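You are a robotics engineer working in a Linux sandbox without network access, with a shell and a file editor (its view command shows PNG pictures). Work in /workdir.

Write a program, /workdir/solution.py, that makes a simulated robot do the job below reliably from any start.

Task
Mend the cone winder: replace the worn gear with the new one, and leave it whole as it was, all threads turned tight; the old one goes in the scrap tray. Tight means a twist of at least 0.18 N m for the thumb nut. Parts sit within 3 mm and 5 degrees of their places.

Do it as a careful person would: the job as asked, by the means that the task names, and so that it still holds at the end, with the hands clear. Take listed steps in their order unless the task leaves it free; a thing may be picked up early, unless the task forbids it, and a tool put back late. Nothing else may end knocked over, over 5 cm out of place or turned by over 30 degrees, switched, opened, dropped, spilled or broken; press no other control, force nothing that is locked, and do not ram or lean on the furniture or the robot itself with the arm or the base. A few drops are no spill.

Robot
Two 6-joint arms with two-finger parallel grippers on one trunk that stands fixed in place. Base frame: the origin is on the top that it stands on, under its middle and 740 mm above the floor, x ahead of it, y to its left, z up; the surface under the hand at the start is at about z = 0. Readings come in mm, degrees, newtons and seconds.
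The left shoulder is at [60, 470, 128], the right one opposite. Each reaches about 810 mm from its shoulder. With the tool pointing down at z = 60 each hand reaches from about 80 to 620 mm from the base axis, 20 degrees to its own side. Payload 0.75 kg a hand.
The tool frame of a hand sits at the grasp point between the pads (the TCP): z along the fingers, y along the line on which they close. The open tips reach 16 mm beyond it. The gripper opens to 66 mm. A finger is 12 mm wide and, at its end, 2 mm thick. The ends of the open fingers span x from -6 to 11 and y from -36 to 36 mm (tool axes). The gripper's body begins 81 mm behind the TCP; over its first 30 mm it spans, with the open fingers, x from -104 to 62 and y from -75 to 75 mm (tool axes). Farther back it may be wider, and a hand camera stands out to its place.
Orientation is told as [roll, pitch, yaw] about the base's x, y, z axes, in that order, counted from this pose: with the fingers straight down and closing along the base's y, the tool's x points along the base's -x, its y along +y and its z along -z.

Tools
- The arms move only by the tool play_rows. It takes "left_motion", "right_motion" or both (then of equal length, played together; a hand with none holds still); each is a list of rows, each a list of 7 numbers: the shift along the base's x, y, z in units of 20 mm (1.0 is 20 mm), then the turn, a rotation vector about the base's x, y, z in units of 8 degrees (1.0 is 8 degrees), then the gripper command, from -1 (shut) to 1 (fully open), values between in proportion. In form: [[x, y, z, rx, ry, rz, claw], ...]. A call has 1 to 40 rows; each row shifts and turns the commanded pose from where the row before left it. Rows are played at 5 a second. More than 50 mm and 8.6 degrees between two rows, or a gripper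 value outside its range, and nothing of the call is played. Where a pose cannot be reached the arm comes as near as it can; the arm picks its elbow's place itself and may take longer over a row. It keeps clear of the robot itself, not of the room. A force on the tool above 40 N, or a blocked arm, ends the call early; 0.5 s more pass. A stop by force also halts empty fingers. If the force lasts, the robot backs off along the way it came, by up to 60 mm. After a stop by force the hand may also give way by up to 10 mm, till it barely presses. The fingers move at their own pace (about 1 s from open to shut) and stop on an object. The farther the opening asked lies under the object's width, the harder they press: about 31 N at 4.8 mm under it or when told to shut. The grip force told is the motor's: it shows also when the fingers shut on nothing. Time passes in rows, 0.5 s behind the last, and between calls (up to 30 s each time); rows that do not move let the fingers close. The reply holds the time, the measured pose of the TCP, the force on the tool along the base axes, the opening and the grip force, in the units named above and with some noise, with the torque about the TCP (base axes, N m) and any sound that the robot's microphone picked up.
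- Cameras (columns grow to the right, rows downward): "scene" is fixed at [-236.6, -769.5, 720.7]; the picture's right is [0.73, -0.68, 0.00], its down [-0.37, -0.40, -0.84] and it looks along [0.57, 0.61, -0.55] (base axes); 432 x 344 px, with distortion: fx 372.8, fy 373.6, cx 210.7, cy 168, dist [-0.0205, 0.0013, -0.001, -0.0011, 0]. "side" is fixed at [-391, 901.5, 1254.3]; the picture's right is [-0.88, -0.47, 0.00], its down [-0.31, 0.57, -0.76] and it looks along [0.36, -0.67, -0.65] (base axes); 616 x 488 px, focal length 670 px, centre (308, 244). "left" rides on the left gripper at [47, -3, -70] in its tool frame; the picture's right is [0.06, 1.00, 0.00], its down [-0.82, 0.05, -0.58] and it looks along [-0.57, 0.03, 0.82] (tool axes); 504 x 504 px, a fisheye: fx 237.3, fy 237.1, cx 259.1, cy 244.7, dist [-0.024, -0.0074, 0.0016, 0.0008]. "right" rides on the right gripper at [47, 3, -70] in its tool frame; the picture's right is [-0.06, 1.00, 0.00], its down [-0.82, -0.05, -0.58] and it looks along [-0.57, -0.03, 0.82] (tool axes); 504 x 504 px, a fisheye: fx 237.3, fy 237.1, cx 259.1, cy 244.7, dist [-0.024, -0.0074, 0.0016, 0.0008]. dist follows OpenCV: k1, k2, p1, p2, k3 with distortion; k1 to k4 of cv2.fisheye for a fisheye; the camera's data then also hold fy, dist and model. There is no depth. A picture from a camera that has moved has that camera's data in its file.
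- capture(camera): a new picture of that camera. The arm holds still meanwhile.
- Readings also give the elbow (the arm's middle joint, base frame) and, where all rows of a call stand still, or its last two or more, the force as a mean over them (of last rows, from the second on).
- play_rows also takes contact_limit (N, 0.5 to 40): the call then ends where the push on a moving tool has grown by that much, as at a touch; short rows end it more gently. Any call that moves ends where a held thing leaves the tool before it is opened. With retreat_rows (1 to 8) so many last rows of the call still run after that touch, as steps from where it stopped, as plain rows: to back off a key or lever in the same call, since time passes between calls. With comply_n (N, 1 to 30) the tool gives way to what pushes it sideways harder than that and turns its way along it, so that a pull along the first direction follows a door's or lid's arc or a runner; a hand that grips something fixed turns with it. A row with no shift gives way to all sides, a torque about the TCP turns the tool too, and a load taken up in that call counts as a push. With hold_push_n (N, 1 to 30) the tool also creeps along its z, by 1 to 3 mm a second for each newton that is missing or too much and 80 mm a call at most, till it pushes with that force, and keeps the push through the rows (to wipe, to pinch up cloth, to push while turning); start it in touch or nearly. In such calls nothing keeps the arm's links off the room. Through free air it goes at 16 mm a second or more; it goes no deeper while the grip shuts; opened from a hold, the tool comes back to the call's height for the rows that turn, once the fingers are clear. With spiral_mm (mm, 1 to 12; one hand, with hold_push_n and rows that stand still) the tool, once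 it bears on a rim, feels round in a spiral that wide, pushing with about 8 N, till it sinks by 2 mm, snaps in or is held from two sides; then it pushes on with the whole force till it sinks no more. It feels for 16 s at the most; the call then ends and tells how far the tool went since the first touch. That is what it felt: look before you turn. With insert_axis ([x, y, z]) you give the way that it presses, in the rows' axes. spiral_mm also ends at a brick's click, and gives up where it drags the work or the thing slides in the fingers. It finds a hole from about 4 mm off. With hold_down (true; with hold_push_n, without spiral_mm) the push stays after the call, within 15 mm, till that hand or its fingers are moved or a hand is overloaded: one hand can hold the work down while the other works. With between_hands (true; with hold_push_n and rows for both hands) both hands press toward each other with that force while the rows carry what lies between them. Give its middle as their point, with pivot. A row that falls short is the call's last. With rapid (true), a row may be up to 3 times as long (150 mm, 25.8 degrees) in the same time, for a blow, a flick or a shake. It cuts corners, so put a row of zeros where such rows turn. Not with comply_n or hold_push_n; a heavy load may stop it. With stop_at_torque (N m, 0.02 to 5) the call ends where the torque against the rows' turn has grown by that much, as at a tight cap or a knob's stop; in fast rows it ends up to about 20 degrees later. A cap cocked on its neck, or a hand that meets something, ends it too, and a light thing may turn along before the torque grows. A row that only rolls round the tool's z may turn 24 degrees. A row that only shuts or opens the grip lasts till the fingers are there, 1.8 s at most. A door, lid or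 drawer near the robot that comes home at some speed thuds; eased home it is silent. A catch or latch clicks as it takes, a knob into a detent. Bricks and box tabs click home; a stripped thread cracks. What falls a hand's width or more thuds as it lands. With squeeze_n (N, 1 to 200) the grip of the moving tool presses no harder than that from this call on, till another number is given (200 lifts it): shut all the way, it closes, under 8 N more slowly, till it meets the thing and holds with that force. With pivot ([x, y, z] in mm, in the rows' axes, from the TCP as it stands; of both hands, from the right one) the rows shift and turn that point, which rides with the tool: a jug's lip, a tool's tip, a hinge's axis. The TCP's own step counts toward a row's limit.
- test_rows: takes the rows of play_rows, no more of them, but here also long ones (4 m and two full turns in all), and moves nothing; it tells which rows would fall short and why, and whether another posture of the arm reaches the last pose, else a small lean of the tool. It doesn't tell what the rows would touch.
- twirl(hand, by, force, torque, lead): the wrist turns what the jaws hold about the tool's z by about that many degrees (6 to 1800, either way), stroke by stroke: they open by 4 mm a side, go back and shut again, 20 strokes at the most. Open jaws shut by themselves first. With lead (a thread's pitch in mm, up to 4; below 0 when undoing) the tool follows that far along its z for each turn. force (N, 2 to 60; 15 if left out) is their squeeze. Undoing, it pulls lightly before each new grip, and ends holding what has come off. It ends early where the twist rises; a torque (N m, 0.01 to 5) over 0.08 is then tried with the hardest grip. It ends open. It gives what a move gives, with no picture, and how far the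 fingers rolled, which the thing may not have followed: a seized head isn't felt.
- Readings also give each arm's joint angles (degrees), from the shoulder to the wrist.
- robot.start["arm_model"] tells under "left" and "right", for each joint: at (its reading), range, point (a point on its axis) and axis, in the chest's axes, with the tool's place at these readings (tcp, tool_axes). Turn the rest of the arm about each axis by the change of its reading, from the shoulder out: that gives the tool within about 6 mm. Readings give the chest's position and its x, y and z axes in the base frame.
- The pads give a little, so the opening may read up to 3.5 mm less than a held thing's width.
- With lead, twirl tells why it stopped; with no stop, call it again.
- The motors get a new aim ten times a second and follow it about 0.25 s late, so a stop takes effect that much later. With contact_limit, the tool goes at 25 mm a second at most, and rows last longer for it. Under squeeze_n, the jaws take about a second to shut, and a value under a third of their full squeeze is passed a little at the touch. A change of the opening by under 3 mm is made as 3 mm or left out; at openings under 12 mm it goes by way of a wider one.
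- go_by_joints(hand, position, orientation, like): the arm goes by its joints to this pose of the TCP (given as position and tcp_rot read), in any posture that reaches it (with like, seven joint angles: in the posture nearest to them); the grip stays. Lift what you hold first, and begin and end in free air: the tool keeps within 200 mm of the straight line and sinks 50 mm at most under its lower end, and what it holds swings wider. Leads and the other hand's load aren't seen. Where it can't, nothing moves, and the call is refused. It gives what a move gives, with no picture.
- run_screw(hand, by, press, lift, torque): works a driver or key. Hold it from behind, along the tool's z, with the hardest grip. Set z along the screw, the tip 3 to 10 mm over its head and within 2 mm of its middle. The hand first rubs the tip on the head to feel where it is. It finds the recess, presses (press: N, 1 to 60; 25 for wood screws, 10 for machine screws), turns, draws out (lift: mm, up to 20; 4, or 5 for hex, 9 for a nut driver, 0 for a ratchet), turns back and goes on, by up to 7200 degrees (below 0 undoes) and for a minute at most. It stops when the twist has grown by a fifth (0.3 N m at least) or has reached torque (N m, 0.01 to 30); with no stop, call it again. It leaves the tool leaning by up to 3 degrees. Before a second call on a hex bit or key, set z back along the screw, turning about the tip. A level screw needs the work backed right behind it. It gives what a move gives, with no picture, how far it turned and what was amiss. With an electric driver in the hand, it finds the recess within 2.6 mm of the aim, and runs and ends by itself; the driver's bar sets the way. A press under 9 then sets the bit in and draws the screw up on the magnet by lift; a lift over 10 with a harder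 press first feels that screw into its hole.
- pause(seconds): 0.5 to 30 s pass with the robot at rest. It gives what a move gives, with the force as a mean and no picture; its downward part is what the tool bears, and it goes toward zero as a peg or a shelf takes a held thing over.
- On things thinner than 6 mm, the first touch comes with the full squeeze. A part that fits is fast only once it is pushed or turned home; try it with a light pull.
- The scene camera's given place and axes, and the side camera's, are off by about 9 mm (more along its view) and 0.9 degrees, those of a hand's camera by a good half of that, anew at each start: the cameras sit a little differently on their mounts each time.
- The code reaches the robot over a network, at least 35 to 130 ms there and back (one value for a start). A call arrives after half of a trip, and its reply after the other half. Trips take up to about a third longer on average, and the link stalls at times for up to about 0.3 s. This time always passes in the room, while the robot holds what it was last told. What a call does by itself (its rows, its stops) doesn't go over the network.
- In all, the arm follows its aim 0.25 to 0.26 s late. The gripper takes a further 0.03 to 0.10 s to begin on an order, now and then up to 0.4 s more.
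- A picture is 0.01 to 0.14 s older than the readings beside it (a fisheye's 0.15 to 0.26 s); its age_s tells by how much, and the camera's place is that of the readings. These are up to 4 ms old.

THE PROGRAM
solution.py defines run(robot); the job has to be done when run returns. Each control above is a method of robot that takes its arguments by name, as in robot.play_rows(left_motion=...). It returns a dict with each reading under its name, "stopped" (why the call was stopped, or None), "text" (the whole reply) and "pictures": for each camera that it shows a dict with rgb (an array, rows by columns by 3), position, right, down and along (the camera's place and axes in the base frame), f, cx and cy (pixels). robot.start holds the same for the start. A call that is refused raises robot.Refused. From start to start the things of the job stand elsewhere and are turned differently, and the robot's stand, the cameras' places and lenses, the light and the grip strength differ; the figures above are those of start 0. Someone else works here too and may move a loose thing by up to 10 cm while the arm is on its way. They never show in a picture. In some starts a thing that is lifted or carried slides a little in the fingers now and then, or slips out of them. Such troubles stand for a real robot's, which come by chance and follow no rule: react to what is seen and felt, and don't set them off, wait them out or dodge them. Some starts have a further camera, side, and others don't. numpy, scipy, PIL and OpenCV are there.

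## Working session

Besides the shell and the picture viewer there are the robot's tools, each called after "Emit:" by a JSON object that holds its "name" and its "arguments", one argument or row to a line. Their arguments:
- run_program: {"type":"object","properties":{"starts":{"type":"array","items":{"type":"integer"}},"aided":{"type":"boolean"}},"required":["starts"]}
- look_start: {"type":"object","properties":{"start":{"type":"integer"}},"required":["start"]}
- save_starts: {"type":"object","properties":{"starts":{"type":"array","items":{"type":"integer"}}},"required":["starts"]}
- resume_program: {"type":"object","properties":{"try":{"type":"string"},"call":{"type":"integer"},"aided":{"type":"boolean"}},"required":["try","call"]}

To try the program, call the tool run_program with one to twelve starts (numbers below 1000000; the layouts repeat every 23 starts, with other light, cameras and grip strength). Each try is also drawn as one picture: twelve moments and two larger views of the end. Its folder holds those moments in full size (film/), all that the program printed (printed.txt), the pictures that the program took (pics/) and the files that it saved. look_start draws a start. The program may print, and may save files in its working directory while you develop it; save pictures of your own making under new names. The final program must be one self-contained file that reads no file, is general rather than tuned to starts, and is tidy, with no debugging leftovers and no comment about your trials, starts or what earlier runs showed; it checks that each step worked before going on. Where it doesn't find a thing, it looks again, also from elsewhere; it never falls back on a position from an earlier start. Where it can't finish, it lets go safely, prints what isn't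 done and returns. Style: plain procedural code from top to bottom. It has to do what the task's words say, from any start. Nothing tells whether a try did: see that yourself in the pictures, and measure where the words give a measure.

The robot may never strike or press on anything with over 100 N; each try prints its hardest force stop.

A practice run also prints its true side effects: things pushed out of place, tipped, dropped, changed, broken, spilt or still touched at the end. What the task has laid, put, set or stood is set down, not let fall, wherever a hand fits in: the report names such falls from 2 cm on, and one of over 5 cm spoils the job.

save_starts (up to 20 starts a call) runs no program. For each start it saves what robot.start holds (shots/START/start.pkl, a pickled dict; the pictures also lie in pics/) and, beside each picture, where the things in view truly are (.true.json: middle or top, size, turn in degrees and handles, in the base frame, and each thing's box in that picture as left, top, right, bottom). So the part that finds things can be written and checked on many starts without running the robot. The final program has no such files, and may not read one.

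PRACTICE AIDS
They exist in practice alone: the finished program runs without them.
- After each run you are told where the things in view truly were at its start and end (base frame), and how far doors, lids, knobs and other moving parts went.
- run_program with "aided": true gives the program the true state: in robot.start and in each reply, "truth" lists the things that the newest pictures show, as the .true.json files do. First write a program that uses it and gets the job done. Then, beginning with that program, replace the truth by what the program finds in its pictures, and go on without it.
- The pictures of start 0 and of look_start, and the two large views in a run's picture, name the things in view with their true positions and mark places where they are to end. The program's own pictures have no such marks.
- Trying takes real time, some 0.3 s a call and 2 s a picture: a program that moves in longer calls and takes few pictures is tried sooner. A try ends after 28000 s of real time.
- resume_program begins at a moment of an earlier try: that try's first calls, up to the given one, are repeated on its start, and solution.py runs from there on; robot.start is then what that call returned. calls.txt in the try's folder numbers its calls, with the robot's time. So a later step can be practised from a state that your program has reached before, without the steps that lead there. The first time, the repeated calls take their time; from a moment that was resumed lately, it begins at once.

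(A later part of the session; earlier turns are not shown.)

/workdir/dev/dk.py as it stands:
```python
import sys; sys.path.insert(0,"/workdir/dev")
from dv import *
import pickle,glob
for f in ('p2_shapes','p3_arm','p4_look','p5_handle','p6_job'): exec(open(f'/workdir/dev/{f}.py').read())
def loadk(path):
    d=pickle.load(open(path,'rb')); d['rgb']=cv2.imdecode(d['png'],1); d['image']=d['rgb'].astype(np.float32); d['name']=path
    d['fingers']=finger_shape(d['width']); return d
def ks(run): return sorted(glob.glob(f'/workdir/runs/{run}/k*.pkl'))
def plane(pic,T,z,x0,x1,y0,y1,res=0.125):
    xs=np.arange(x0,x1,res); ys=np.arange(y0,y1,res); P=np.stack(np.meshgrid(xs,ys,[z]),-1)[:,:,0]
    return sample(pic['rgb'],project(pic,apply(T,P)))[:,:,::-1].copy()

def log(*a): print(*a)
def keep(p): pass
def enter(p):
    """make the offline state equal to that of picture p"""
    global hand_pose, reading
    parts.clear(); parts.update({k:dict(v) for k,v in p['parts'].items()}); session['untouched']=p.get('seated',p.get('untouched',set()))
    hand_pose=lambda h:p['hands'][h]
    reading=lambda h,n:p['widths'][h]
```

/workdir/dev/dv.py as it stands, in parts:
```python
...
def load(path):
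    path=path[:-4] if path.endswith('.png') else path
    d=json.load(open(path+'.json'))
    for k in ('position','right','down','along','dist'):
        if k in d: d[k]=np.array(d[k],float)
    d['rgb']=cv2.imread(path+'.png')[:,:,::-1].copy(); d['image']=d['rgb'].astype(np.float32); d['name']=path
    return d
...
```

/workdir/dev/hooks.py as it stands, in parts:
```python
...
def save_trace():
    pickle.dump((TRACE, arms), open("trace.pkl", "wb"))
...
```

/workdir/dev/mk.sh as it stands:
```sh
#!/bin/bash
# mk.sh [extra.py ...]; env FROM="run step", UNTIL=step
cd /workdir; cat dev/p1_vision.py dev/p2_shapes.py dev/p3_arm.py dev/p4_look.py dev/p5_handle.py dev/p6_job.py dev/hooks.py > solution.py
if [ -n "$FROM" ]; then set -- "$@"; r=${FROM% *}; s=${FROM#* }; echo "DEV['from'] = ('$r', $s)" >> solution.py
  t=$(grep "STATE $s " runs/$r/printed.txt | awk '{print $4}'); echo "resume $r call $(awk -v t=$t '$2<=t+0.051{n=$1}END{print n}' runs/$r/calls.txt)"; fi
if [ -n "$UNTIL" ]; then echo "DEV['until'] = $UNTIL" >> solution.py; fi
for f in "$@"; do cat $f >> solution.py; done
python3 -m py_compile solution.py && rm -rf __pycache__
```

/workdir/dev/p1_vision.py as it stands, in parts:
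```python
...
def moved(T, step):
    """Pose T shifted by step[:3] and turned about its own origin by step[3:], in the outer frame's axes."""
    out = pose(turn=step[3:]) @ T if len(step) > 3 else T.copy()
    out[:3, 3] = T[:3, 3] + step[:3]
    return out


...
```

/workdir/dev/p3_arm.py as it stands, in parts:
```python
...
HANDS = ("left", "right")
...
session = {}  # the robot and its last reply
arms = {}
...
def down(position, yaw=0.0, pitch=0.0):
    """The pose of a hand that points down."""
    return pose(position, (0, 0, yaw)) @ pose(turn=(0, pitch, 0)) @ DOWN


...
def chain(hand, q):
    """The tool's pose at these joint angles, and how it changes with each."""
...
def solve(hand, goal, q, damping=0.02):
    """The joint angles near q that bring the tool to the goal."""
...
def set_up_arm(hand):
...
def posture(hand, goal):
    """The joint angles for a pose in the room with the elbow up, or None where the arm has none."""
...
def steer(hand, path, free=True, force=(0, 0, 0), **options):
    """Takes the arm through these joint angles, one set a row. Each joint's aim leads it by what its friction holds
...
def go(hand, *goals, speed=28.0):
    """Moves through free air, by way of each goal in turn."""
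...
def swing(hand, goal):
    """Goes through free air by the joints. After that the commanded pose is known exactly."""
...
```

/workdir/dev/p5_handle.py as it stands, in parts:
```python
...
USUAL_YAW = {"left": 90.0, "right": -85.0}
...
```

View /workdir/start0/pics/000_side.png

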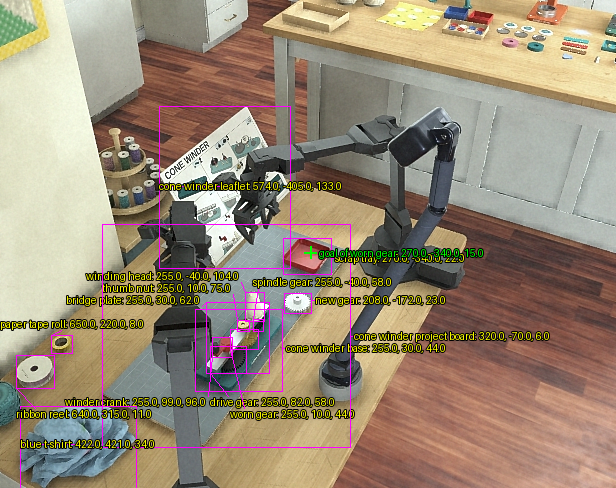

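```bash
cd /workdir; cut -c1-200 runs/028_start0/printed.txt | grep -v "look\|travel" | tail -70; cat /tmp/t2.py; cat dev/dv.py
```

```text
[178] grip crank 94 0.76 [-0.21 -0.02 -0.11 -0.09 -0.59  0.03]
[178] TRUE winder crank [259.0, 93.0, 127.0] -89.0 0
[178] TRUE cone winder base [255.0, 30.0, 44.0] -90.0 0
[189] grip crank 110 0.89 [-0.11  0.07  0.1  -0.05 -0.47 -0.03]
[194] down crank left [-12.75 189.83  34.76] [-31.44  33.09  86.68] F [-2.9, 2.3, 0.3] M [0.02, -0.09, 0.07] w 25.0 30.5 None []
[198] STATE 5 198.3
[198] STEP 6 stand_aside left
[204] STATE 6 204.1
[204] STEP 7 take_nut_off right
[228] trim 13 [1.02 0.16 0.47] [-0.45 -0.41  1.53  0.01]
[230] shut right [-0.05  0.67 85.25] [  0.53  -0.32 -98.02] F [0.1, -1.3, 0.7] M [-0.03, 0.22, -0.01] w 25.6 31.2 None []
[235] rolled right [ 0.35  0.58 85.78] [   0.83   -0.04 -128.3 ] F [1.0, 1.3, 6.3] M [-0.06, -0.07, -0.04] w 25.4 30.9 None []
[235] TRUE thumb nut [255.0, 10.0, 76.0] -118.0 0
[249] trim 6 [0.19 0.33 0.14] [-0.43  0.02  0.22  0.2 ]
[251] shut right [-0.09 -0.22 87.59] [  1.06   0.25 -97.8 ] F [1.5, 2.4, 0.7] M [-0.04, 0.17, 0.0] w 25.6 30.5 None []
[256] rolled right [-0.09 -0.22 88.  ] [   1.07    0.6  -128.2 ] F [0.8, 1.4, 2.5] M [0.0, 0.01, -0.07] w 25.3 30.8 None []
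[256] TRUE thumb nut [255.0, 10.0, 77.0] -145.0 0
[267] trim 3 [0.33 0.13 0.42] [ 0.06  0.53  0.38 -0.22]
[269] shut right [-0.52 -1.1  88.59] [  1.22   0.2  -96.89] F [-1.0, -1.0, 0.4] M [0.05, -0.08, -0.03] w 25.4 31.6 None []
[273] rolled right [-0.53 -0.59 90.  ] [   1.25    0.78 -127.49] F [-0.4, -3.1, 0.3] M [0.21, 0.17, -0.04] w 25.2 31.1 None []
[273] TRUE thumb nut [255.0, 10.0, 78.0] -172.0 0
[289] trim 7 [0.62 0.02 0.06] [ 0.08  0.14  0.79 -0.91]
[291] shut right [-0.35 -0.2  89.66] [  1.32   0.55 -96.19] F [-2.2, -4.7, 0.8] M [0.08, -0.02, -0.04] w 25.2 31.3 None []
[295] rolled right [-0.36 -0.19 90.06] [   1.31    0.92 -127.09] F [-0.5, -1.2, 1.3] M [0.08, 0.22, -0.04] w 25.2 31.1 None []
[295] TRUE thumb nut [255.0, 10.0, 79.0] 158.0 0
[325] trim 18 [0.41 0.48 0.25] [-0.95 -0.13 -0.72 -1.  ]
[327] shut right [-0.31  0.87 95.1 ] [  1.47   0.38 -96.1 ] F [-1.6, -3.8, 0.4] M [0.01, 0.0, -0.04] w 25.2 30.5 None []
[331] rolled right [ 0.1   0.67 95.41] [   1.43    0.95 -126.7 ] F [-1.9, -1.6, 1.7] M [0.0, 0.23, -0.03] w 25.2 30.9 None []
[331] TRUE thumb nut [255.0, 10.0, 80.0] 129.0 0
[341] trim 2 [1.38 0.2  0.23] [ 0.14 -0.19  1.48 -1.46]
[343] shut right [ 0.05  0.2  93.17] [  0.53   0.7  -95.43] F [-1.2, -2.7, 0.7] M [0.02, 0.04, -0.07] w 25.2 30.6 None []
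[347] rolled right [ 0.15  0.2  93.76] [   0.28    1.03 -126.54] F [-2.4, -2.6, 8.8] M [-0.02, 0.14, -0.03] w 25.2 31.4 None []
[347] TRUE thumb nut [255.0, 10.0, 81.0] 98.0 0
[366] trim 9 [1.28 0.63 0.01] [-0.74  0.49  1.75 -1.32]
[369] shut right [ 0.45  1.59 95.17] [ -0.07   1.21 -95.87] F [-1.8, -3.6, 0.1] M [0.03, 0.06, -0.02] w 25.3 31.3 None []
[373] rolled right [ 1.25  1.3  95.6 ] [  -0.21    1.17 -126.27] F [-3.7, -5.8, 0.1] M [0.0, -0.04, -0.01] w 25.2 31.2 None []
[373] TRUE thumb nut [256.0, 10.0, 82.0] 68.0 1
[374] pull right [ 1.35  1.3  95.8 ] [  -0.22    1.13 -125.77] F [-2.8, -4.1, -0.4] M [-0.01, 0.01, 0.0] w 25.2 31.3 None []
[390] trim 7 [1.41 0.   0.03] [ 0.06  0.18  1.8  -2.55]
[392] shut right [ 0.66  4.01 98.46] [ -1.05   1.15 -94.23] F [-2.6, -4.5, -0.3] M [0.09, -0.02, 0.02] w 25.3 30.6 None []
[396] rolled right [ 2.5   2.69 97.69] [  -1.42    0.97 -124.63] F [-2.0, -1.6, 4.9] M [-0.19, 0.06, -0.03] w 25.3 31.1 None []
[396] TRUE thumb nut [256.0, 10.0, 82.0] 38.0 2
[397] pull right [ 2.6   2.99 97.7 ] [  -1.37    1.1  -124.13] F [0.2, 2.8, -0.1] M [-0.07, 0.02, 0.01] w 25.3 31.0 None []
[406] trim 1 [0.12 0.21 0.21] [-0.28 -0.1   0.14 -1.67]
[408] shut right [ 0.66  3.57 96.8 ] [ -2.29   1.33 -95.98] F [-2.7, -3.3, 0.0] M [0.04, -0.31, 0.02] w 25.4 31.0 None []
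[411] rolled right [-15.95   9.02  98.61] [0.11 3.89 9.28] F [-0.9, 0.0, 0.6] M [-0.04, 0.04, 0.0] w 0.0 22.8 stopped in row 6 (right hand): the held thing left the tool; the commanded pose is now the
[411] TRUE thumb nut [255.0, 10.0, 82.0] -42.0 0
[412] pull right [-16.18   8.99 103.7 ] [0.43 3.51 9.37] F [-0.3, -1.6, -2.1] M [0.12, -0.06, -0.01] w 0.0 23.0 None []
Traceback (most recent call last):
  File "solution.py", line 1461, in run
    try: _run(robot)
         ~~~~^^^^^^^
  File "solution.py", line 1407, in run
    persist(take_nut_off, "right")
    ~~~~~~~^^^^^^^^^^^^^^^^^^^^^^^
  File "solution.py", line 1457, in persist
    _persist(step, *arguments); save_state(DEV["step"])
    ~~~~~~~~^^^^^^^^^^^^^^^^^^
  File "solution.py", line 1397, in persist
    return step(*arguments)
  File "solution.py", line 1352, in take_nut_off
    check_grip(hand, "nut")
    ~~~~~~~~~~^^^^^^^^^^^^^
  File "solution.py", line 1159, in check_grip
    raise Mishap(f"the {name} has slipped out of the fingers")
<run_path>.Mishap: the nut has slipped out of the fingers
import pickle,sys,numpy as np
np.set_printoptions(precision=2,suppress=True,linewidth=200)
T,arms=pickle.load(open(f'/workdir/runs/{sys.argv[1]}/trace.pkl','rb')); h=sys.argv[2]; a,b=float(sys.argv[3]),float(sys.argv[4])
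for i,t in enumerate(T):
    c=t['reply']['clock']
    if a<=c<=b and h+'_motion' in t['args']:
        nxt=T[i+1]['aim'][h] if i+1<len(T) else t['aim'][h]
        print(c,len(t['args'][h+'_motion']),'dq',t['q'][h]-T[i-1]['q'][h],'daim',nxt-t['aim'][h],'lead',nxt-t['q'][h],t['true'][h][:3,3],t['reply'][h+'_force'])
print(arms[h]['friction'])
import sys,json,os
sys.path.insert(0,'/workdir/dev')
exec(open('/workdir/dev/p1_vision.py').read())
np.set_printoptions(precision=2,suppress=True,linewidth=170)
def load(path):
    path=path[:-4] if path.endswith('.png') else path
    d=json.load(open(path+'.json'))
    for k in ('position','right','down','along','dist'):
        if k in d: d[k]=np.array(d[k],float)
    d['rgb']=cv2.imread(path+'.png')[:,:,::-1].copy(); d['image']=d['rgb'].astype(np.float32); d['name']=path
    return d
def draw(pic,scene,whiches,sc=3,crop=None,edges=True,allrim=False):
    im=cv2.resize(pic['rgb'][:,:,::-1],None,fx=sc,fy=sc,interpolation=cv2.INTER_CUBIC)
    def pt(p): return tuple(int(round(x)) for x in (np.array(p)+0.5)*sc-0.5)
    for w in whiches:
        if allrim:
            solids,T=scene[w]; eye=inv(T)[:3,3]
            for s in solids:
                sight=eye-s['points']; rim=((sight*s['one']).sum(1)>0)!=((sight*s['other']).sum(1)>0)
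                for p in project(pic,apply(T,s['points'][rim])): cv2.circle(im,pt(p),1,(255,0,255),-1)
            continue
        L=outline(pic,scene,[w])
        if not len(L['points']): continue
        o,c=find_edges(pic,L,2)
        for p,n,oo,cc in zip(L['pixels'],L['normal'],o,c):
            col=(0,255,0) if cc>0 and abs(oo)<0.5 else (0,200,255) if cc>0 and abs(oo)<1 else (0,0,255) if cc>0 else (255,0,255)
            cv2.circle(im,pt(p),1,col,-1)
    if crop: im=im[int(crop[1]*sc):int(crop[3]*sc),int(crop[0]*sc):int(crop[2]*sc)]
    cv2.putText(im,pic.get('name','')[-22:],(3,14),0,0.5,(0,255,255),1)
    return im
def grid(ims,cols,out):
    h=max(i.shape[0] for i in ims);w=max(i.shape[1] for i in ims); rows=(len(ims)+cols-1)//cols
    M=np.zeros((rows*h,cols*w,3),np.uint8)
    for k,i in enumerate(ims): M[k//cols*h:k//cols*h+i.shape[0],k%cols*w:k%cols*w+i.shape[1]]=i
    cv2.imwrite(out,M)
```

```bash
cd /workdir; ls runs/*/trace.pkl; python3 /tmp/t2.py 028_start0 right 204 232 2>&1 | cut -c1-230
```

```text
runs/008_start1/trace.pkl
runs/009_start1/trace.pkl
runs/012_start0/trace.pkl
runs/013_start0/trace.pkl
runs/018_start0/trace.pkl
runs/019_start0/trace.pkl
runs/020_start0/trace.pkl
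runs/021_start0/trace.pkl
runs/022_start0/trace.pkl
runs/023_start0/trace.pkl
runs/024_start0/trace.pkl
runs/025_start0/trace.pkl
runs/026_start0/trace.pkl
runs/027_start0/trace.pkl
runs/028_start0/trace.pkl
205.1 1 dq [ 0.01 -0.02  0.07 -0.39  0.14  0.15] daim [0. 0. 0. 0. 0. 0.] lead [-0.04 -1.75  0.32 -0.07 -0.11 -0.29] [  20.96 -231.47  199.69] [2.3, 2.5, 2.3]
209.4 18 dq [ 19.39  40.04 -41.91   0.44   1.75  74.16] daim [ 19.52  41.76 -42.03   0.34   1.25  74.22] lead [ 0.1  -0.03  0.2  -0.17 -0.61 -0.24] [ -1.27   2.73 113.77] [1.3, 1.4, 1.9]
210.8 1 dq [-0.32  0.02  2.97 -0.27 -2.76 -0.08] daim [-0.34 -2.31  2.86 -0.36 -2.61  0.38] lead [ 0.07 -2.37  0.09 -0.26 -0.46  0.23] [ 1.28 -1.06 97.78] [3.3, 6.3, 0.3]
212.1 3 dq [ 0.11 -0.12  0.64 -0.2  -1.31  0.2 ] daim [ 0.34  0.29  1.19 -0.01 -1.59 -0.  ] lead [ 0.3  -1.96  0.63 -0.08 -0.74  0.02] [ 1.76  0.84 95.51] [1.9, 3.6, 0.4]
213.3 3 dq [ 0.16  1.45  0.54  0.2  -0.38  0.04] daim [0.   2.83 0.   0.49 0.6  0.  ] lead [ 0.14 -0.58  0.09  0.21  0.25 -0.01] [-0.9  -0.22 79.52] [-1.5, -0.6, 0.3]
214.6 3 dq [-0.08 -0.49 -0.06  0.17  0.28 -0.1 ] daim [ 0.   -2.39  0.   -0.53  0.    0.  ] lead [ 0.22 -2.48  0.15 -0.49 -0.04  0.09] [-0.9  -0.59 84.26] [2.0, 5.3, 0.4]
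215.8 3 dq [ 0.13 -0.52  0.31 -0.08 -0.64  0.21] daim [ 0.    1.81  0.    0.21 -0.74  0.  ] lead [ 0.1  -0.14 -0.16 -0.2  -0.13 -0.13] [-1.24  0.96 87.39] [0.6, 1.7, 1.8]
217.0 3 dq [-0.    0.46  0.17 -0.38 -0.   -0.15] daim [ 0.    0.    0.   -0.32  0.    0.  ] lead [ 0.1  -0.6  -0.33 -0.14 -0.13  0.02] [-0.42 -0.58 82.33] [-1.8, -6.0, -0.2]
218.2 3 dq [ 0.05 -0.14  0.05  0.06 -0.1   0.14] daim [ 0.   -2.17  0.    0.    0.    0.  ] lead [ 0.05 -2.63 -0.37 -0.2  -0.03 -0.12] [-0.93 -0.06 83.35] [0.7, 3.0, -1.2]
219.5 3 dq [ 0.   -0.34  0.   -0.04 -0.29 -0.  ] daim [ 0.    1.87  0.   -0.14  0.    0.  ] lead [ 0.04 -0.42 -0.37 -0.29  0.26 -0.12] [-0.35  1.07 86.45] [-0.8, -0.5, 0.6]
220.7 3 dq [ 0.    0.06  0.08 -0.14 -0.38  0.02] daim [ 0.    0.    0.   -0.01 -0.26  0.  ] lead [ 0.04 -0.48 -0.45 -0.16  0.39 -0.13] [ 0.44  1.77 85.49] [-0.8, -1.5, 0.1]
221.9 3 dq [-0.02  0.09 -0.16 -0.1   0.05 -0.11] daim [ 0.    0.    0.    0.   -0.08  0.  ] lead [ 0.06 -0.57 -0.29 -0.06  0.26 -0.02] [ 1.14  1.98 85.5 ] [-0.4, -1.3, -0.2]
223.2 3 dq [-0.   -0.03  0.08 -0.03  0.05  0.  ] daim [0.   0.   0.   0.   0.17 0.  ] lead [ 0.06 -0.54 -0.37 -0.03  0.38 -0.03] [ 1.05  1.48 85.39] [0.3, 0.6, 1.4]
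224.4 3 dq [ 0.01  0.03 -0.01  0.18 -0.28  0.07] daim [ 0.    0.    0.    0.   -0.09  0.  ] lead [ 0.06 -0.56 -0.36 -0.21  0.57 -0.1 ] [ 0.84  2.67 85.22] [0.9, 0.5, 1.1]
225.7 3 dq [ 0.03 -0.1   0.18 -0.12 -0.01  0.04] daim [0.   0.   0.   0.   0.02 0.  ] lead [ 0.03 -0.46 -0.54 -0.09  0.6  -0.14] [ 0.74  1.98 85.22] [-0.4, -0.2, -0.6]
227.0 3 dq [ 0.01  0.   -0.06 -0.05  0.25 -0.07] daim [ 0.    0.    0.    0.   -0.19  0.  ] lead [ 0.02 -0.46 -0.48 -0.03  0.15 -0.07] [ 0.54  1.38 85.49] [-2.0, -4.0, -0.4]
228.3 3 dq [ 0.    0.02 -0.03 -0.05  0.2   0.11] daim [0.   0.   0.   0.   0.17 0.  ] lead [ 0.01 -0.48 -0.45  0.02  0.12 -0.19] [ 0.45  0.78 85.47] [-1.8, -6.4, -0.9]
229.3 2 dq [-0.04 -0.03  0.07  0.1  -0.02 -0.05] daim [ 0.06 -0.82  0.31 -0.04 -0.21  0.11] lead [ 0.11 -1.28 -0.21 -0.12 -0.07 -0.03] [ 0.35  0.57 85.36] [-0.9, -2.1, 0.4]
230.5 1 dq [ 0.05  0.07 -0.09 -0.02  0.12  0.16] daim [0. 0. 0. 0. 0. 0.] lead [ 0.06 -1.35 -0.11 -0.1  -0.2  -0.19] [-0.05  0.67 85.25] [0.1, -1.3, 0.7]
[0.21 0.94 0.38 0.07 0.08 0.15]
```

```bash
cd /workdir; cat > dev/sag.py <<'EOF'
import sys; sys.path.insert(0,'/workdir/dev')
from dk import *
runs=sys.argv[1:]
rows={j:[] for j in range(6)}
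for r in runs:
    T,A=pickle.load(open(f'/workdir/runs/{r}/trace.pkl','rb')); arms.update(A)
    for i in range(1,len(T)-1):
        t=T[i]
        for h in HANDS:
            m=t['args'].get(h+'_motion')
            if m is None or t['reply']['stopped'] or 'aim' not in t or len(m)<4: continue
            aim=T[i+1]['aim'][h]; q=t['q'][h]
            if t['true'][h][2,3]<110 and 0: continue
            # aims one row back
            P=chain(h,aim)[0]; prev=aim
            back=[]
            for row in m[::-1][:3]:
                P=moved(P,-np.r_[np.array(row[:3])*20,np.array(row[3:6])*8]); prev=solve(h,P,prev); back.append(prev)
            arm=arms[h]; Tt,J=chain(h,q+arm['offsets'])
            ax=J[3:].T
            for j in range(6):
                d1=aim[j]-back[0][j]; d3=aim[j]-back[2][j]
                if abs(d3)>[1.5,4,2.5,1,1,1.5][j] and d1*d3>0:
                    a=ax[j]; g=-Z
                    lever=np.degrees(J[:3,j])@g/100
                    com=[a@np.cross(Tt[:3,k],g) for k in range(3)]
                    rows[j].append([aim[j]-q[j],np.sign(d3),abs(d1),lever,*com,h=='left',t['reply'][h+'_width'],*q,int(r[:3])])
for j in range(6):
    D=np.array(rows[j],float)
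    if len(D)<8: print(j,len(D)); continue
    y=D[:,0]
    for name,F in (('const',np.c_[D[:,1],np.ones(len(D))]),('speed',np.c_[D[:,1],np.ones(len(D)),D[:,1]*np.log(D[:,2]+.1)]),('grav',np.c_[D[:,1],np.ones(len(D)),D[:,1]*np.log(D[:,2]+.1),D[:,3:7]]),('grav+hand',np.c_[D[:,1],np.ones(len(D)),D[:,1]*np.log(D[:,2]+.1),D[:,3:8],D[:,7]*D[:,1]])):
        w=np.ones(len(D))
        for _ in range(6):
            c=np.linalg.solve((F*w[:,None]).T@F+1e-3*np.eye(F.shape[1]),(F*w[:,None]).T@y); e=y-F@c; s=1.48*np.median(np.abs(e)); w=1/(1+(e/2/s)**2)
        print(j,len(D),name,c,'mad',round(s,3),'sd',e.std().round(3))
EOF
python3 dev/sag.py 022_start0 023_start0 024_start0 025_start0 026_start0 027_start0 028_start0
```

```text
0 18 const [ 1.56 -1.39] mad 0.362 sd 1.223
0 18 speed [ 1.53 -1.42  0.24] mad 0.392 sd 1.253
0 18 grav [ 1.53 -1.42  0.24  0.    0.    0.    0.  ] mad 0.392 sd 1.253
0 18 grav+hand [ 0.38 -0.03 -0.4   0.    0.    0.    0.   -2.47  0.16] mad 0.305 sd 0.663
1 18 const [ 2.22 -2.3 ] mad 0.252 sd 1.247
1 18 speed [ 2.29 -2.28 -0.12] mad 0.22 sd 1.256
1 18 grav [-0.63 10.8   1.27 -3.65  5.37  4.01 -3.04] mad 0.182 sd 0.627
1 18 grav+hand [ 0.49  3.52  1.42 -2.75  6.06  5.84 -1.73  5.47 -1.89] mad 0.143 sd 0.161
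2 33 const [3.18 2.12] mad 5.612 sd 3.545
2 33 speed [2.91 2.21 0.54] mad 5.55 sd 3.539
2 33 grav [  4.18 -21.79  -2.55   6.78   2.79  -3.65   1.86] mad 1.055 sd 1.55
2 33 grav+hand [  0.76 -10.95   0.24   2.23   2.31   3.96  -2.76   6.42   6.42] mad 0.36 sd 0.513
3 64 const [-0.15  1.89] mad 3.009 sd 5.269
3 64 speed [-0.24  1.87 -1.02] mad 3.109 sd 5.469
3 64 grav [-0.37  8.61  0.99  0.42  6.13 -5.61  2.92] mad 2.001 sd 3.45
3 64 grav+hand [ 0.28  2.4   1.   -1.48  7.83  1.79  0.21  9.88 -0.04] mad 0.726 sd 2.448
4 99 const [ 0.97 -0.87] mad 1.956 sd 3.313
4 99 speed [ 1.01 -0.84  0.38] mad 2.073 sd 3.305
4 99 grav [ 0.74  0.37 -0.37 -0.69 -2.52  2.83 -8.48] mad 2.173 sd 2.001
4 99 grav+hand [  0.28   5.28  -0.1   -0.62  -3.54  -4.69  -1.49 -11.21   0.31] mad 0.631 sd 2.282
5 69 const [-27.29  31.81] mad 88.413 sd 73.797
5 69 speed [-82.7   21.06  28.  ] mad 46.329 sd 69.701
5 69 grav [ -47.03   12.08   16.52   -9.39  217.63 -179.01   -0.86] mad 26.31 sd 60.492
5 69 grav+hand [ -0.09  -0.12   0.24   0.07   5.48   8.62   0.   145.78  -1.85] mad 0.382 sd 42.856
```

```bash
cd /workdir; for r in 022 023 024 025 026 027 028; do python3 - <<EOF
import pickle,numpy as np
np.set_printoptions(precision=2,suppress=True,linewidth=200)
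T,A=pickle.load(open('/workdir/runs/${r}_start0/trace.pkl','rb'))
print('$r',len(T),[ (h, np.abs(np.array([T[i+1]['aim'][h]-T[i]['q'][h] for i in range(len(T)-1)])).max(0)) for h in ('left','right')] if 'aim' in T[0] else None)
EOF
done; python3 /tmp/t2.py 028_start0 left 0 232 2>&1 | cut -c1-200 | head -20
```

```text
022 65 [('left', array([  1.52,  10.13,  13.91,   6.91,  10.06, 211.72])), ('right', array([ 12.14,  17.76,  23.98,   1.68,   3.97, 174.62]))]
023 184 [('left', array([  4.77,   7.02,  10.09,  20.93,   7.81, 147.98])), ('right', array([ 11.44,   4.98,   2.1 ,   1.39,   2.3 , 177.62]))]
024 48 [('left', array([  0.79,   7.  ,   9.75,   7.39,   7.59, 146.94])), ('right', array([0.37, 4.98, 2.08, 1.6 , 1.54, 0.67]))]
025 139 [('left', array([  2.53,   6.72,   9.59,   6.71,   6.91, 147.01])), ('right', array([0.49, 4.37, 1.58, 0.41, 0.9 , 0.39]))]
026 300 [('left', array([  3.  ,   6.94,   9.55,   6.98,   6.9 , 146.73])), ('right', array([0.19, 1.98, 1.35, 0.45, 0.71, 0.25]))]
027 137 [('left', array([  2.92,   4.4 ,   5.05,   4.22,   0.37, 146.71])), ('right', array([0.12, 2.64, 0.65, 0.28, 0.71, 0.66]))]
028 199 [('left', array([  4.85,   7.  ,   9.75,  21.6 ,   7.58, 148.02])), ('right', array([0.35, 2.63, 1.23, 1.34, 0.74, 0.92]))]
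77.4 1 dq [ 15.2   15.25 -17.59   6.92 -22.27  61.39] daim [0. 0. 0. 0. 0. 0.] lead [ -0.79  -7.     9.75   4.74  -6.87 146.94] [  4.11  42.46 177.26] [1.7, -3.5, 1.3]
79.5 7 dq [  2.18   5.71   3.17  -0.36 -10.51  -0.7 ] daim [  2.47   8.41   3.16   1.1  -11.22  -2.32] lead [ -0.5   -4.3    9.74   6.19  -7.58 145.32] [  3.02  17.29 120.78] [0.4, -0.7, 1.8]
81.8 5 dq [ 0.08  0.63  1.57 -0.14 -2.84 -0.35] daim [ 0.03  1.06  1.27  0.47 -2.83 -1.15] lead [ -0.55  -3.87   9.43   6.81  -7.57 144.52] [  4.72  16.53 108.92] [0.3, -0.8, 1.1]
83.1 3 dq [-0.02  0.03  0.13  0.3  -0.6  -0.9 ] daim [-0.02  0.14 -0.91 -0.   -0.13 -0.6 ] lead [ -0.55  -3.76   8.39   6.51  -7.1  144.82] [  5.03  15.15 108.63] [-1.3, 1.8, 0.7]
84.3 3 dq [-0.02  0.03 -0.06  0.07  0.19 -0.14] daim [-0.   -0.    0.    0.62  0.28 -0.28] lead [ -0.54  -3.79   8.44   7.07  -7.01 144.67] [  4.76  15.39 108.53] [-2.2, 2.5, 0.1]
85.5 3 dq [-0.04  0.61  0.07  0.53  0.05 -0.15] daim [0.   0.64 0.   0.06 0.   0.  ] lead [ -0.5   -3.76   8.37   6.59  -7.06 144.82] [  3.44  15.42 103.24] [-1.4, 1.6, 0.2]
86.8 3 dq [ 0.03 -0.01 -0.09  0.5  -0.14  0.17] daim [ 0.    0.1   0.    0.56 -0.44  0.  ] lead [ -0.54  -3.65   8.46   6.65  -7.36 144.65] [  2.52  13.81 104.21] [-0.2, 2.8, 0.4]
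88.0 3 dq [-0.04 -0.01  0.04  0.18 -0.17 -0.16] daim [0.   0.04 0.   0.19 0.   0.  ] lead [ -0.5   -3.6    8.42   6.66  -7.19 144.81] [  2.64  13.38 104.36] [-0.4, 1.2, 0.8]
89.2 3 dq [ 0.05  0.01 -0.04 -0.19  0.01  0.63] daim [ 0.   -0.01  0.    0.32  0.    0.  ] lead [ -0.55  -3.62   8.45   7.17  -7.2  144.17] [  2.79  13.37 104.4 ] [-2.2, 1.9, -0.4]
90.4 3 dq [ 0.03  0.02  0.03  0.2  -0.19 -0.22] daim [ 0.    0.01  0.   -0.14  0.    0.  ] lead [ -0.57  -3.62   8.42   6.83  -7.01 144.39] [  2.41  12.66 104.35] [0.0, -0.3, 0.6]
91.9 3 dq [-0.07 -0.04  0.04  0.2  -0.25 -0.3 ] daim [ 0.   -0.02  0.    0.    0.    0.  ] lead [ -0.5   -3.61   8.37   6.63  -6.75 144.69] [  2.91  12.11 104.79] [-0.6, 1.1, 0.6]
93.1 3 dq [-0.01  0.06 -0.07  0.42  0.11 -0.1 ] daim [ 0.   -0.01  0.    0.34  0.21  0.  ] lead [ -0.5   -3.68   8.44   6.56  -6.65 144.79] [  1.95  11.55 104.82] [-1.4, 0.9, 0.7]
94.3 3 dq [-0.07  0.02  0.01 -0.03  0.47 -0.12] daim [0.   0.04 0.   0.   0.   0.  ] lead [ -0.42  -3.66   8.43   6.59  -7.12 144.9 ] [  1.65  13.14 104.17] [-2.9, 2.7, -0.4]
95.5 3 dq [-0.   -0.04  0.03 -0.36  0.04  0.24] daim [0.   0.01 0.   0.   0.   0.  ] lead [ -0.42  -3.61   8.4    6.95  -7.17 144.66] [  2.33  13.93 104.04] [-2.3, 2.9, 0.0]
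96.8 3 dq [ 0.24  0.22 -0.19  0.23 -0.06  0.24] daim [ 0.   -0.02  0.    0.25  0.    0.  ] lead [ -0.66  -3.85   8.59   6.98  -7.11 144.42] [  0.49  11.85 103.49] [-2.7, 3.7, -0.7]
98.2 4 dq [-0.21  0.16  0.8   0.52 -0.73 -0.94] daim [-0.25  0.56  1.4   0.21 -0.78 -1.18] lead [ -0.7   -3.45   9.19   6.67  -7.16 144.18] [ 0.44 13.58 98.4 ] [-0.4, 3.1, 14.2]
99.4 2 dq [-0.05 -0.04  0.15  0.3  -0.16 -0.74] daim [ 0.    1.15  0.67 -0.47  0.46 -0.  ] lead [ -0.64  -2.26   9.71   5.9   -6.54 144.92] [ 0.15 13.58 98.15] [2.1, -4.1, 19.1]
118.1 2 dq [ 0.01 -0.06  0.   -0.08 -0.04  0.71] daim [-0.03 -2.63 -0.7   0.67 -0.59  0.57] lead [ -0.64  -4.79   8.92   6.5   -7.02 145.03] [ 0.31 13.67 98.62] [0.5, -1.8, 6.5]
120.2 7 dq [-1.91 -5.28 -2.12 -0.06  8.23  0.55] daim [-1.78 -7.41 -2.47 -1.04  8.62  1.47] lead [ -0.51  -6.93   8.57   5.52  -6.63 145.96] [  3.28  32.62 147.22] [-0.2, -0.4, -2.9]
123.9 15 dq [-10.83 -22.79  17.23 -12.16  17.18 -49.8 ] daim [-13.31 -20.55  14.12 -13.42  23.12 -49.12] lead [ -2.99  -4.68   5.47   4.25  -0.68 146.63] [  6.38 216.02 187.02] [1.9, -3.1, 1.4]
```

```bash
cd /workdir; python3 - <<EOF
import pickle,numpy as np
np.set_printoptions(precision=2,suppress=True,linewidth=200)
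T,A=pickle.load(open('/workdir/runs/022_start0/trace.pkl','rb'))
for i,t in enumerate(T[:-1]):
    h='left' if 'left_motion' in t['args'] or t['args'].get('hand')=='left' else 'right'
    print(i,t['reply']['clock'],t['tool'],h,len(t['args'].get(h+'_motion',[])),'q',t['q'][h],'lead',T[i+1]['aim'][h]-t['q'][h],t['reply']['stopped'],[l[:200] for l in t['reply']['text'].split('\n') if 'short' in l or 'reach' in l])
    if i>30: break
EOF
```

```text
0 4.2 play_rows left 8 q [44.15 -2.25 94.62  0.18 87.52 43.9 ] lead [ 0.26 -0.89  0.84 -0.14 -0.55  0.44] None []
1 5.2 go_by_joints right 0 q [62.01 16.29 72.67 -0.05 90.8  62.16] lead [ 0.27 -0.06 -1.04  0.08 -0.28  0.07] None []
2 6.1 play_rows right 1 q [62.21 17.5  71.92  0.08 90.51 62.27] lead [ 0.34  0.02 -1.23  0.07 -0.13  0.12] None []
3 10.3 play_rows right 11 q [ 60.88  21.55  67.13   1.51  93.49 106.29] lead [-0.15 -0.12 -1.09  0.1   0.27  0.18] None []
4 13.8 play_rows right 11 q [ 54.53   2.71  96.61  19.43  64.26 134.04] lead [-0.12 -2.06  0.28  0.23 -0.43  0.31] None []
5 22.2 play_rows right 35 q [63.13 19.98 71.09  1.31 91.9   4.02] lead [ 0.06 -0.44 -0.61  0.06 -0.08 -0.41] None []
6 28.5 play_rows right 25 q [  62.21   17.21   74.48    1.57   90.25 -106.67] lead [-0.22 -2.11 -0.07  0.16 -0.12 -0.68] None []
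7 37.9 play_rows right 40 q [49.86 -2.67 98.39  1.65 86.16 67.26] lead [  12.14   17.76  -23.98    0.07    3.97 -174.62] None []
8 40.0 play_rows right 7 q [ 47.53  -4.76 100.75   1.56  86.01  90.22] lead [-0.38 -1.7   0.36  0.17 -0.34  0.23] None []
9 41.6 go_by_joints left 0 q [64.15 24.4  57.3   0.12 97.46 63.92] lead [ 0.24  0.08 -1.41 -0.08  0.53  0.43] None []
10 42.4 play_rows left 1 q [64.31 26.13 55.42  0.18 98.42 64.49] lead [ 0.32 -0.21 -0.83 -0.25  0.29  0.29] None []
11 49.7 play_rows left 40 q [ 63.1   23.55  61.9    3.59  96.14 174.94] lead [   1.52    2.37   -7.31   -3.66    2.58 -110.16] None ['left hand out of reach, approached as far as the arm can: row 26 (row 26: joint 6 at its end (1 is at the shoulder); short by 1.0 mm and 6.0 degrees)']
12 50.5 play_rows left 16 q [ 62.99  23.37  62.19   3.6   95.92 175.11] lead [  0.09 -10.13  13.91   1.65 -10.06 151.11] None ['left hand out of reach, approached as far as the arm can: row 1 (row 1: joint 6 at its end (1 is at the shoulder); short by 2.0 mm and 5.0 degrees)']
13 59.9 play_rows left 40 q [ 62.02  14.14  78.34   2.58  81.73 114.5 ] lead [  1.07  -0.9   -2.24   2.67   4.13 211.72] None []
14 61.2 play_rows left 3 q [ 61.88  13.71  79.05   2.72  81.15 111.25] lead [ -1.31  -6.32   7.98   4.25  -4.17 148.22] None []
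15 64.7 play_rows left 11 q [ 58.68   9.25  89.41  16.67  64.42 144.71] lead [ -0.8   -7.08   9.8    5.02  -6.95 147.17] None []
16 66.2 play_rows right 1 q [ 47.46  -4.78 100.77   1.56  86.    90.26] lead [-0.32 -1.68  0.34  0.16 -0.34  0.19] None []
17 69.9 play_rows right 15 q [ 50.36  -8.1  118.41   1.66  72.24 136.  ] lead [ 0.38  0.25 -0.01 -0.08 -0.31  0.55] None []
18 71.6 play_rows right 1 q [ 50.36  -8.09 118.5    1.67  72.14 136.  ] lead [ 0.38  0.24 -0.1  -0.09 -0.21  0.55] None []
19 72.7 play_rows right 2 q [ 50.82  -7.9  118.26   1.61  72.11 136.48] lead [ 0.33  0.13 -0.97 -0.26 -0.01  0.45] None []
20 76.0 play_rows right 8 q [ 26.15 -17.25 126.28   1.21  72.34 111.92] lead [ 0.05 -0.99  0.02 -0.14  0.02  0.17] None []
21 78.4 play_rows left 1 q [ 58.67   9.18  89.45  16.94  64.35 144.95] lead [ -0.79  -7.     9.77   4.74  -6.89 146.93] None []
22 80.4 play_rows left 7 q [ 60.81  14.74  92.89  16.59  53.46 144.36] lead [ -0.47  -4.1    9.45   6.22  -7.27 145.19] None []
23 81.9 play_rows left 1 q [ 60.81  15.33  93.14  17.84  52.42 143.28] lead [ -0.41  -3.99   9.43   6.64  -7.46 144.49] None []
24 83.3 play_rows left 4 q [ 60.76  15.7   94.54  18.25  50.64 142.09] lead [ -0.29  -3.68   9.08   6.91  -7.48 144.57] None []
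25 84.1 play_rows left 1 q [ 60.79  16.08  94.33  18.7   50.44 142.13] lead [ -0.2   -3.76   8.15   6.74  -7.29 145.09] None []
26 85.2 play_rows left 2 q [ 60.83  16.43  94.26  18.85  50.19 142.28] lead [ -0.25  -3.78   8.21   6.59  -7.04 144.94] None []
27 86.2 play_rows left 2 q [ 60.88  16.43  94.28  18.63  50.53 142.49] lead [ -0.29  -3.65   8.2    6.82  -7.03 144.73] None []
28 87.2 play_rows left 2 q [ 60.89  16.58  94.25  18.76  50.51 142.11] lead [ -0.31  -3.8    8.23   6.68  -7.01 144.58] None []
29 88.5 play_rows left 3 q [ 60.92  16.86  94.42  18.69  49.83 141.97] lead [ -0.34  -3.71   9.28   6.5   -7.32 144.53] None []
30 89.5 play_rows left 2 q [ 60.97  16.87  94.49  18.62  49.71 141.96] lead [ -0.39  -2.56   9.89   6.11  -6.74 144.55] None []
31 90.5 play_rows right 1 q [ 26.05 -17.39 126.28   1.16  72.39 111.84] lead [ 0.15 -0.86  0.02 -0.09 -0.03  0.26] None []
```

```bash
cd /workdir; cat > dev/e17.py <<'EOF'
def run(robot):
    session.update(robot=robot, reply=robot.start)
    for hand in HANDS:
        set_up_arm(hand); arms[hand]["frame"] = np.eye(4)
    rng = np.random.default_rng(1)
    for hand in HANDS:
        s = 1 if hand == "left" else -1
        swing(hand, down((260, s * 250, 230)))
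    for hand in HANDS:
        s = 1 if hand == "left" else -1
        n = 0
        while n < 45:
            p = np.array([rng.uniform(190, 370), s * rng.uniform(-10, 230) if n % 3 == 0 else s * rng.uniform(-10, 60), rng.uniform(185, 215)])
            T = down(p, USUAL_YAW[hand] + rng.uniform(-200, 60) * s, rng.uniform(0, 25) * (n % 2))
            q = posture(hand, T)
            if q is None or abs(q[5]) > 160 or q[2] < 35: continue
            n += 1
            go(hand, T)
            # all joints come in from a chosen side
            d = rng.choice([-1, 1], 6) * np.array([1.5, 3, 3, 2.5, 2.5, 3])
            q0 = arms[hand]["q"]
            steer(hand, [q0 + d * k for k in (0.25, 0.55, 0.85, 1)])
            steer(hand, [q0 + d * k for k in (0.75, 0.45, 0.15, 0)])
        go(hand, down((260, s * 250, 230)))
    save_trace()
EOF
dev/mk.sh dev/e17.py
```

```text
(no output)
```

Emit:
{"name": "run_program", "arguments": {
  "starts": [0,1,2]
}}

```text
start 0: the program crashed; ended at 279 s after 146 calls; force stops 1, the hardest at 40 N; side effects: none; picture: runs/029_start0/film.png
truly, at the start (base frame, mm): drive gear middle [255.0, 82.0, 58.0], turned -90.0 degrees; spindle gear middle [255.0, -40.0, 58.0], turned -90.0 degrees; new gear middle [208.0, -172.0, 23.0], turned -121.0 degrees; bridge plate middle [255.0, 30.0, 62.0], turned -90.0 degrees; thumb nut middle [255.0, 10.0, 75.0], turned -90.0 degrees; winding head middle [255.0, -40.0, 104.0], turned -90.0 degrees; winder crank middle [255.0, 99.0, 96.0], turned -90.0 degrees; worn gear middle [255.0, 10.0, 44.0], turned -84.0 degrees; scrap tray top [270.0, -340.0, 15.0], turned -90.0 degrees; cone winder base middle [255.0, 30.0, 44.0], turned -90.0 degrees; cone winder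 project board middle [320.0, -70.0, 6.0], turned -90.0 degrees; scrap tray middle [270.0, -340.0, 22.0], turned -90.0 degrees; cone winder leaflet middle [574.0, -405.0, 133.0], turned -90.0 degrees; paper tape roll middle [650.0, 220.0, 8.0], turned -90.0 degrees; blue t-shirt middle [422.0, 421.0, 34.0], its own corners (two of the hem, then the upper outer ends) [[422.0, 352.0, 2.0], [422.0, 409.0, 1.0], [516.0, 450.0, 1.0], [340.0, 362.0, 5.0]], the middle of its top edge [427.0, 512.0, 2.0], 21% lying open; ribbon reel middle [640.0, 315.0, 11.0], turned -20.0 degrees
truly, at the end (base frame, mm): drive gear middle [255.0, 82.0, 58.0], turned -90.0 degrees; spindle gear middle [255.0, -40.0, 58.0], turned -90.0 degrees; new gear middle [208.0, -172.0, 23.0], turned -121.0 degrees; bridge plate middle [255.0, 30.0, 62.0], turned -90.0 degrees; thumb nut middle [255.0, 10.0, 75.0], turned -90.0 degrees; winding head middle [255.0, -40.0, 104.0], turned -90.0 degrees; winder crank middle [255.0, 99.0, 96.0], turned -90.0 degrees; worn gear middle [255.0, 10.0, 44.0], turned -84.0 degrees; scrap tray top [270.0, -340.0, 15.0], turned -90.0 degrees; scrap tray middle [270.0, -340.0, 22.0], turned -90.0 degrees; paper tape roll middle [650.0, 220.0, 8.0], turned -90.0 degrees; cone winder project board middle [320.0, -70.0, 6.0], turned -90.0 degrees; cone winder base middle [255.0, 30.0, 44.0], turned -90.0 degrees; ribbon reel middle [640.0, 315.0, 11.0], turned -20.0 degrees; blue t-shirt middle [422.0, 421.0, 34.0], its own corners (two of the hem, then the upper outer ends) [[422.0, 352.0, 2.0], [422.0, 409.0, 1.0], [516.0, 450.0, 1.0], [340.0, 362.0, 5.0]], the middle of its top edge [427.0, 512.0, 2.0], 21% lying open; cone winder leaflet middle [574.0, -405.0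, 133.0], turned -90.0 degrees
Traceback (most recent call last):
  File "solution.py", line 1482, in run
    go(hand, T)
    ~~^^^^^^^^^
  File "solution.py", line 560, in go
    raise Mishap(f"the {hand} arm was stopped on its way ({stopped})")
<run_path>.Mishap: the left arm was stopped on its way (stopped in row 4 (left hand): the arm was blocked; the commanded pose is now the measured one)

start 1: the program ran to its end; ended at 690 s after 312 calls; force stops 0; side effects: none; picture: runs/029_start1/film.png
truly, at the start (base frame, mm): drive gear middle [255.0, 82.0, 58.0], turned -90.0 degrees; spindle gear middle [255.0, -40.0, 58.0], turned -90.0 degrees; new gear middle [161.0, -240.0, 19.0], turned -94.0 degrees; bridge plate middle [255.0, 30.0, 62.0], turned -90.0 degrees; thumb nut middle [255.0, 10.0, 75.0], turned -90.0 degrees; winding head middle [255.0, -40.0, 104.0], turned -90.0 degrees; winder crank middle [255.0, 99.0, 96.0], turned -90.0 degrees; worn gear middle [255.0, 10.0, 44.0], turned -84.0 degrees; scrap tray top [270.0, -340.0, 15.0], turned -90.0 degrees; cone winder base middle [255.0, 30.0, 44.0], turned -90.0 degrees; scrap tray middle [270.0, -340.0, 22.0], turned -90.0 degrees; cone winder project board middle [320.0, -70.0, 6.0], turned -90.0 degrees; cone winder leaflet middle [580.0, -402.0, 133.0], turned -91.0 degrees; blue t-shirt middle [422.0, 421.0, 34.0], its own corners (two of the hem, then the upper outer ends) [[422.0, 352.0, 2.0], [422.0, 409.0, 1.0], [516.0, 450.0, 1.0], [340.0, 362.0, 5.0]], the middle of its top edge [427.0, 512.0, 2.0], 21% lying open; paper tape roll middle [650.0, 220.0, 8.0], turned -90.0 degrees; ribbon reel middle [640.0, 315.0, 11.0], turned -20.0 degrees
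truly, at the end (base frame, mm): drive gear middle [255.0, 82.0, 58.0], turned -90.0 degrees; spindle gear middle [255.0, -40.0, 58.0], turned -90.0 degrees; new gear middle [161.0, -240.0, 19.0], turned -94.0 degrees; bridge plate middle [255.0, 30.0, 62.0], turned -90.0 degrees; thumb nut middle [255.0, 10.0, 75.0], turned -90.0 degrees; winding head middle [255.0, -40.0, 104.0], turned -90.0 degrees; winder crank middle [255.0, 99.0, 96.0], turned -90.0 degrees; worn gear middle [255.0, 10.0, 44.0], turned -84.0 degrees; scrap tray top [270.0, -340.0, 15.0], turned -90.0 degrees; scrap tray middle [270.0, -340.0, 22.0], turned -90.0 degrees; cone winder project board middle [320.0, -70.0, 6.0], turned -90.0 degrees; cone winder base middle [255.0, 30.0, 44.0], turned -90.0 degrees; cone winder leaflet middle [580.0, -402.0, 133.0], turned -91.0 degrees; blue t-shirt middle [422.0, 421.0, 34.0], its own corners (two of the hem, then the upper outer ends) [[422.0, 352.0, 2.0], [422.0, 409.0, 1.0], [516.0, 450.0, 1.0], [340.0, 362.0, 5.0]], the middle of its top edge [427.0, 512.0, 2.0], 21% lying open; yarn cake middle [630.0, 430.0, 30.0], turned -70.0 degrees; ribbon reel middle [640.0, 315.0, 11.0], turned -20.0 degrees

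start 2: the program crashed; ended at 231 s after 119 calls; force stops 0; side effects: none; picture: runs/029_start2/film.png
truly, at the start (base frame, mm): drive gear middle [255.0, 82.0, 58.0], turned -90.0 degrees; spindle gear middle [255.0, -40.0, 58.0], turned -90.0 degrees; new gear middle [234.0, -227.0, 23.0], turned 104.0 degrees; bridge plate middle [255.0, 30.0, 62.0], turned -90.0 degrees; thumb nut middle [255.0, 10.0, 75.0], turned -90.0 degrees; winding head middle [255.0, -40.0, 104.0], turned -90.0 degrees; winder crank middle [255.0, 99.0, 96.0], turned -90.0 degrees; worn gear middle [255.0, 10.0, 44.0], turned -84.0 degrees; scrap tray top [270.0, -340.0, 15.0], turned -90.0 degrees; scrap tray middle [270.0, -340.0, 22.0], turned -90.0 degrees; cone winder base middle [255.0, 30.0, 44.0], turned -90.0 degrees; cone winder project board middle [320.0, -70.0, 6.0], turned -90.0 degrees; cone winder leaflet middle [584.0, -412.0, 133.0], turned -90.0 degrees; blue t-shirt middle [422.0, 421.0, 34.0], its own corners (two of the hem, then the upper outer ends) [[422.0, 352.0, 2.0], [422.0, 409.0, 1.0], [516.0, 450.0, 1.0], [340.0, 362.0, 5.0]], the middle of its top edge [427.0, 512.0, 2.0], 21% lying open
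truly, at the end (base frame, mm): drive gear middle [255.0, 82.0, 58.0], turned -90.0 degrees; spindle gear middle [255.0, -40.0, 58.0], turned -90.0 degrees; new gear middle [234.0, -227.0, 23.0], turned 104.0 degrees; bridge plate middle [255.0, 30.0, 62.0], turned -90.0 degrees; thumb nut middle [255.0, 10.0, 75.0], turned -90.0 degrees; winding head middle [255.0, -40.0, 104.0], turned -90.0 degrees; winder crank middle [255.0, 99.0, 96.0], turned -90.0 degrees; worn gear middle [255.0, 10.0, 44.0], turned -84.0 degrees; scrap tray top [270.0, -340.0, 15.0], turned -90.0 degrees; scrap tray middle [270.0, -340.0, 22.0], turned -90.0 degrees; cone winder project board middle [320.0, -70.0, 6.0], turned -90.0 degrees; cone winder base middle [255.0, 30.0, 44.0], turned -90.0 degrees; cone winder leaflet middle [584.0, -412.0, 133.0], turned -90.0 degrees
Traceback (most recent call last):
  File "solution.py", line 1482, in run
    go(hand, T)
    ~~^^^^^^^^^
  File "solution.py", line 560, in go
    raise Mishap(f"the {hand} arm was stopped on its way ({stopped})")
<run_path>.Mishap: the left arm was stopped on its way (stopped in row 29 (left hand): the arm was blocked; the commanded pose is now the measured one)
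```

```bash
cd /workdir; for s in 0 2; do tail -3 runs/029_start$s/calls.txt | cut -c1-300; python3 - <<EOF
import pickle,numpy as np,os
np.set_printoptions(precision=1,suppress=True,linewidth=200)
print(os.listdir('/workdir/runs/029_start$s'))
EOF
done
```

```text
144 276.1 s play_rows
145 277.5 s play_rows
146 278.8 s play_rows
['film', 'calls.txt', 'solution.py', 'printed.txt', 'pics', 'film.png']
117 222.9 s play_rows
118 224.3 s play_rows
119 231.1 s play_rows
['film', 'calls.txt', 'solution.py', 'printed.txt', 'pics', 'film.png']
```

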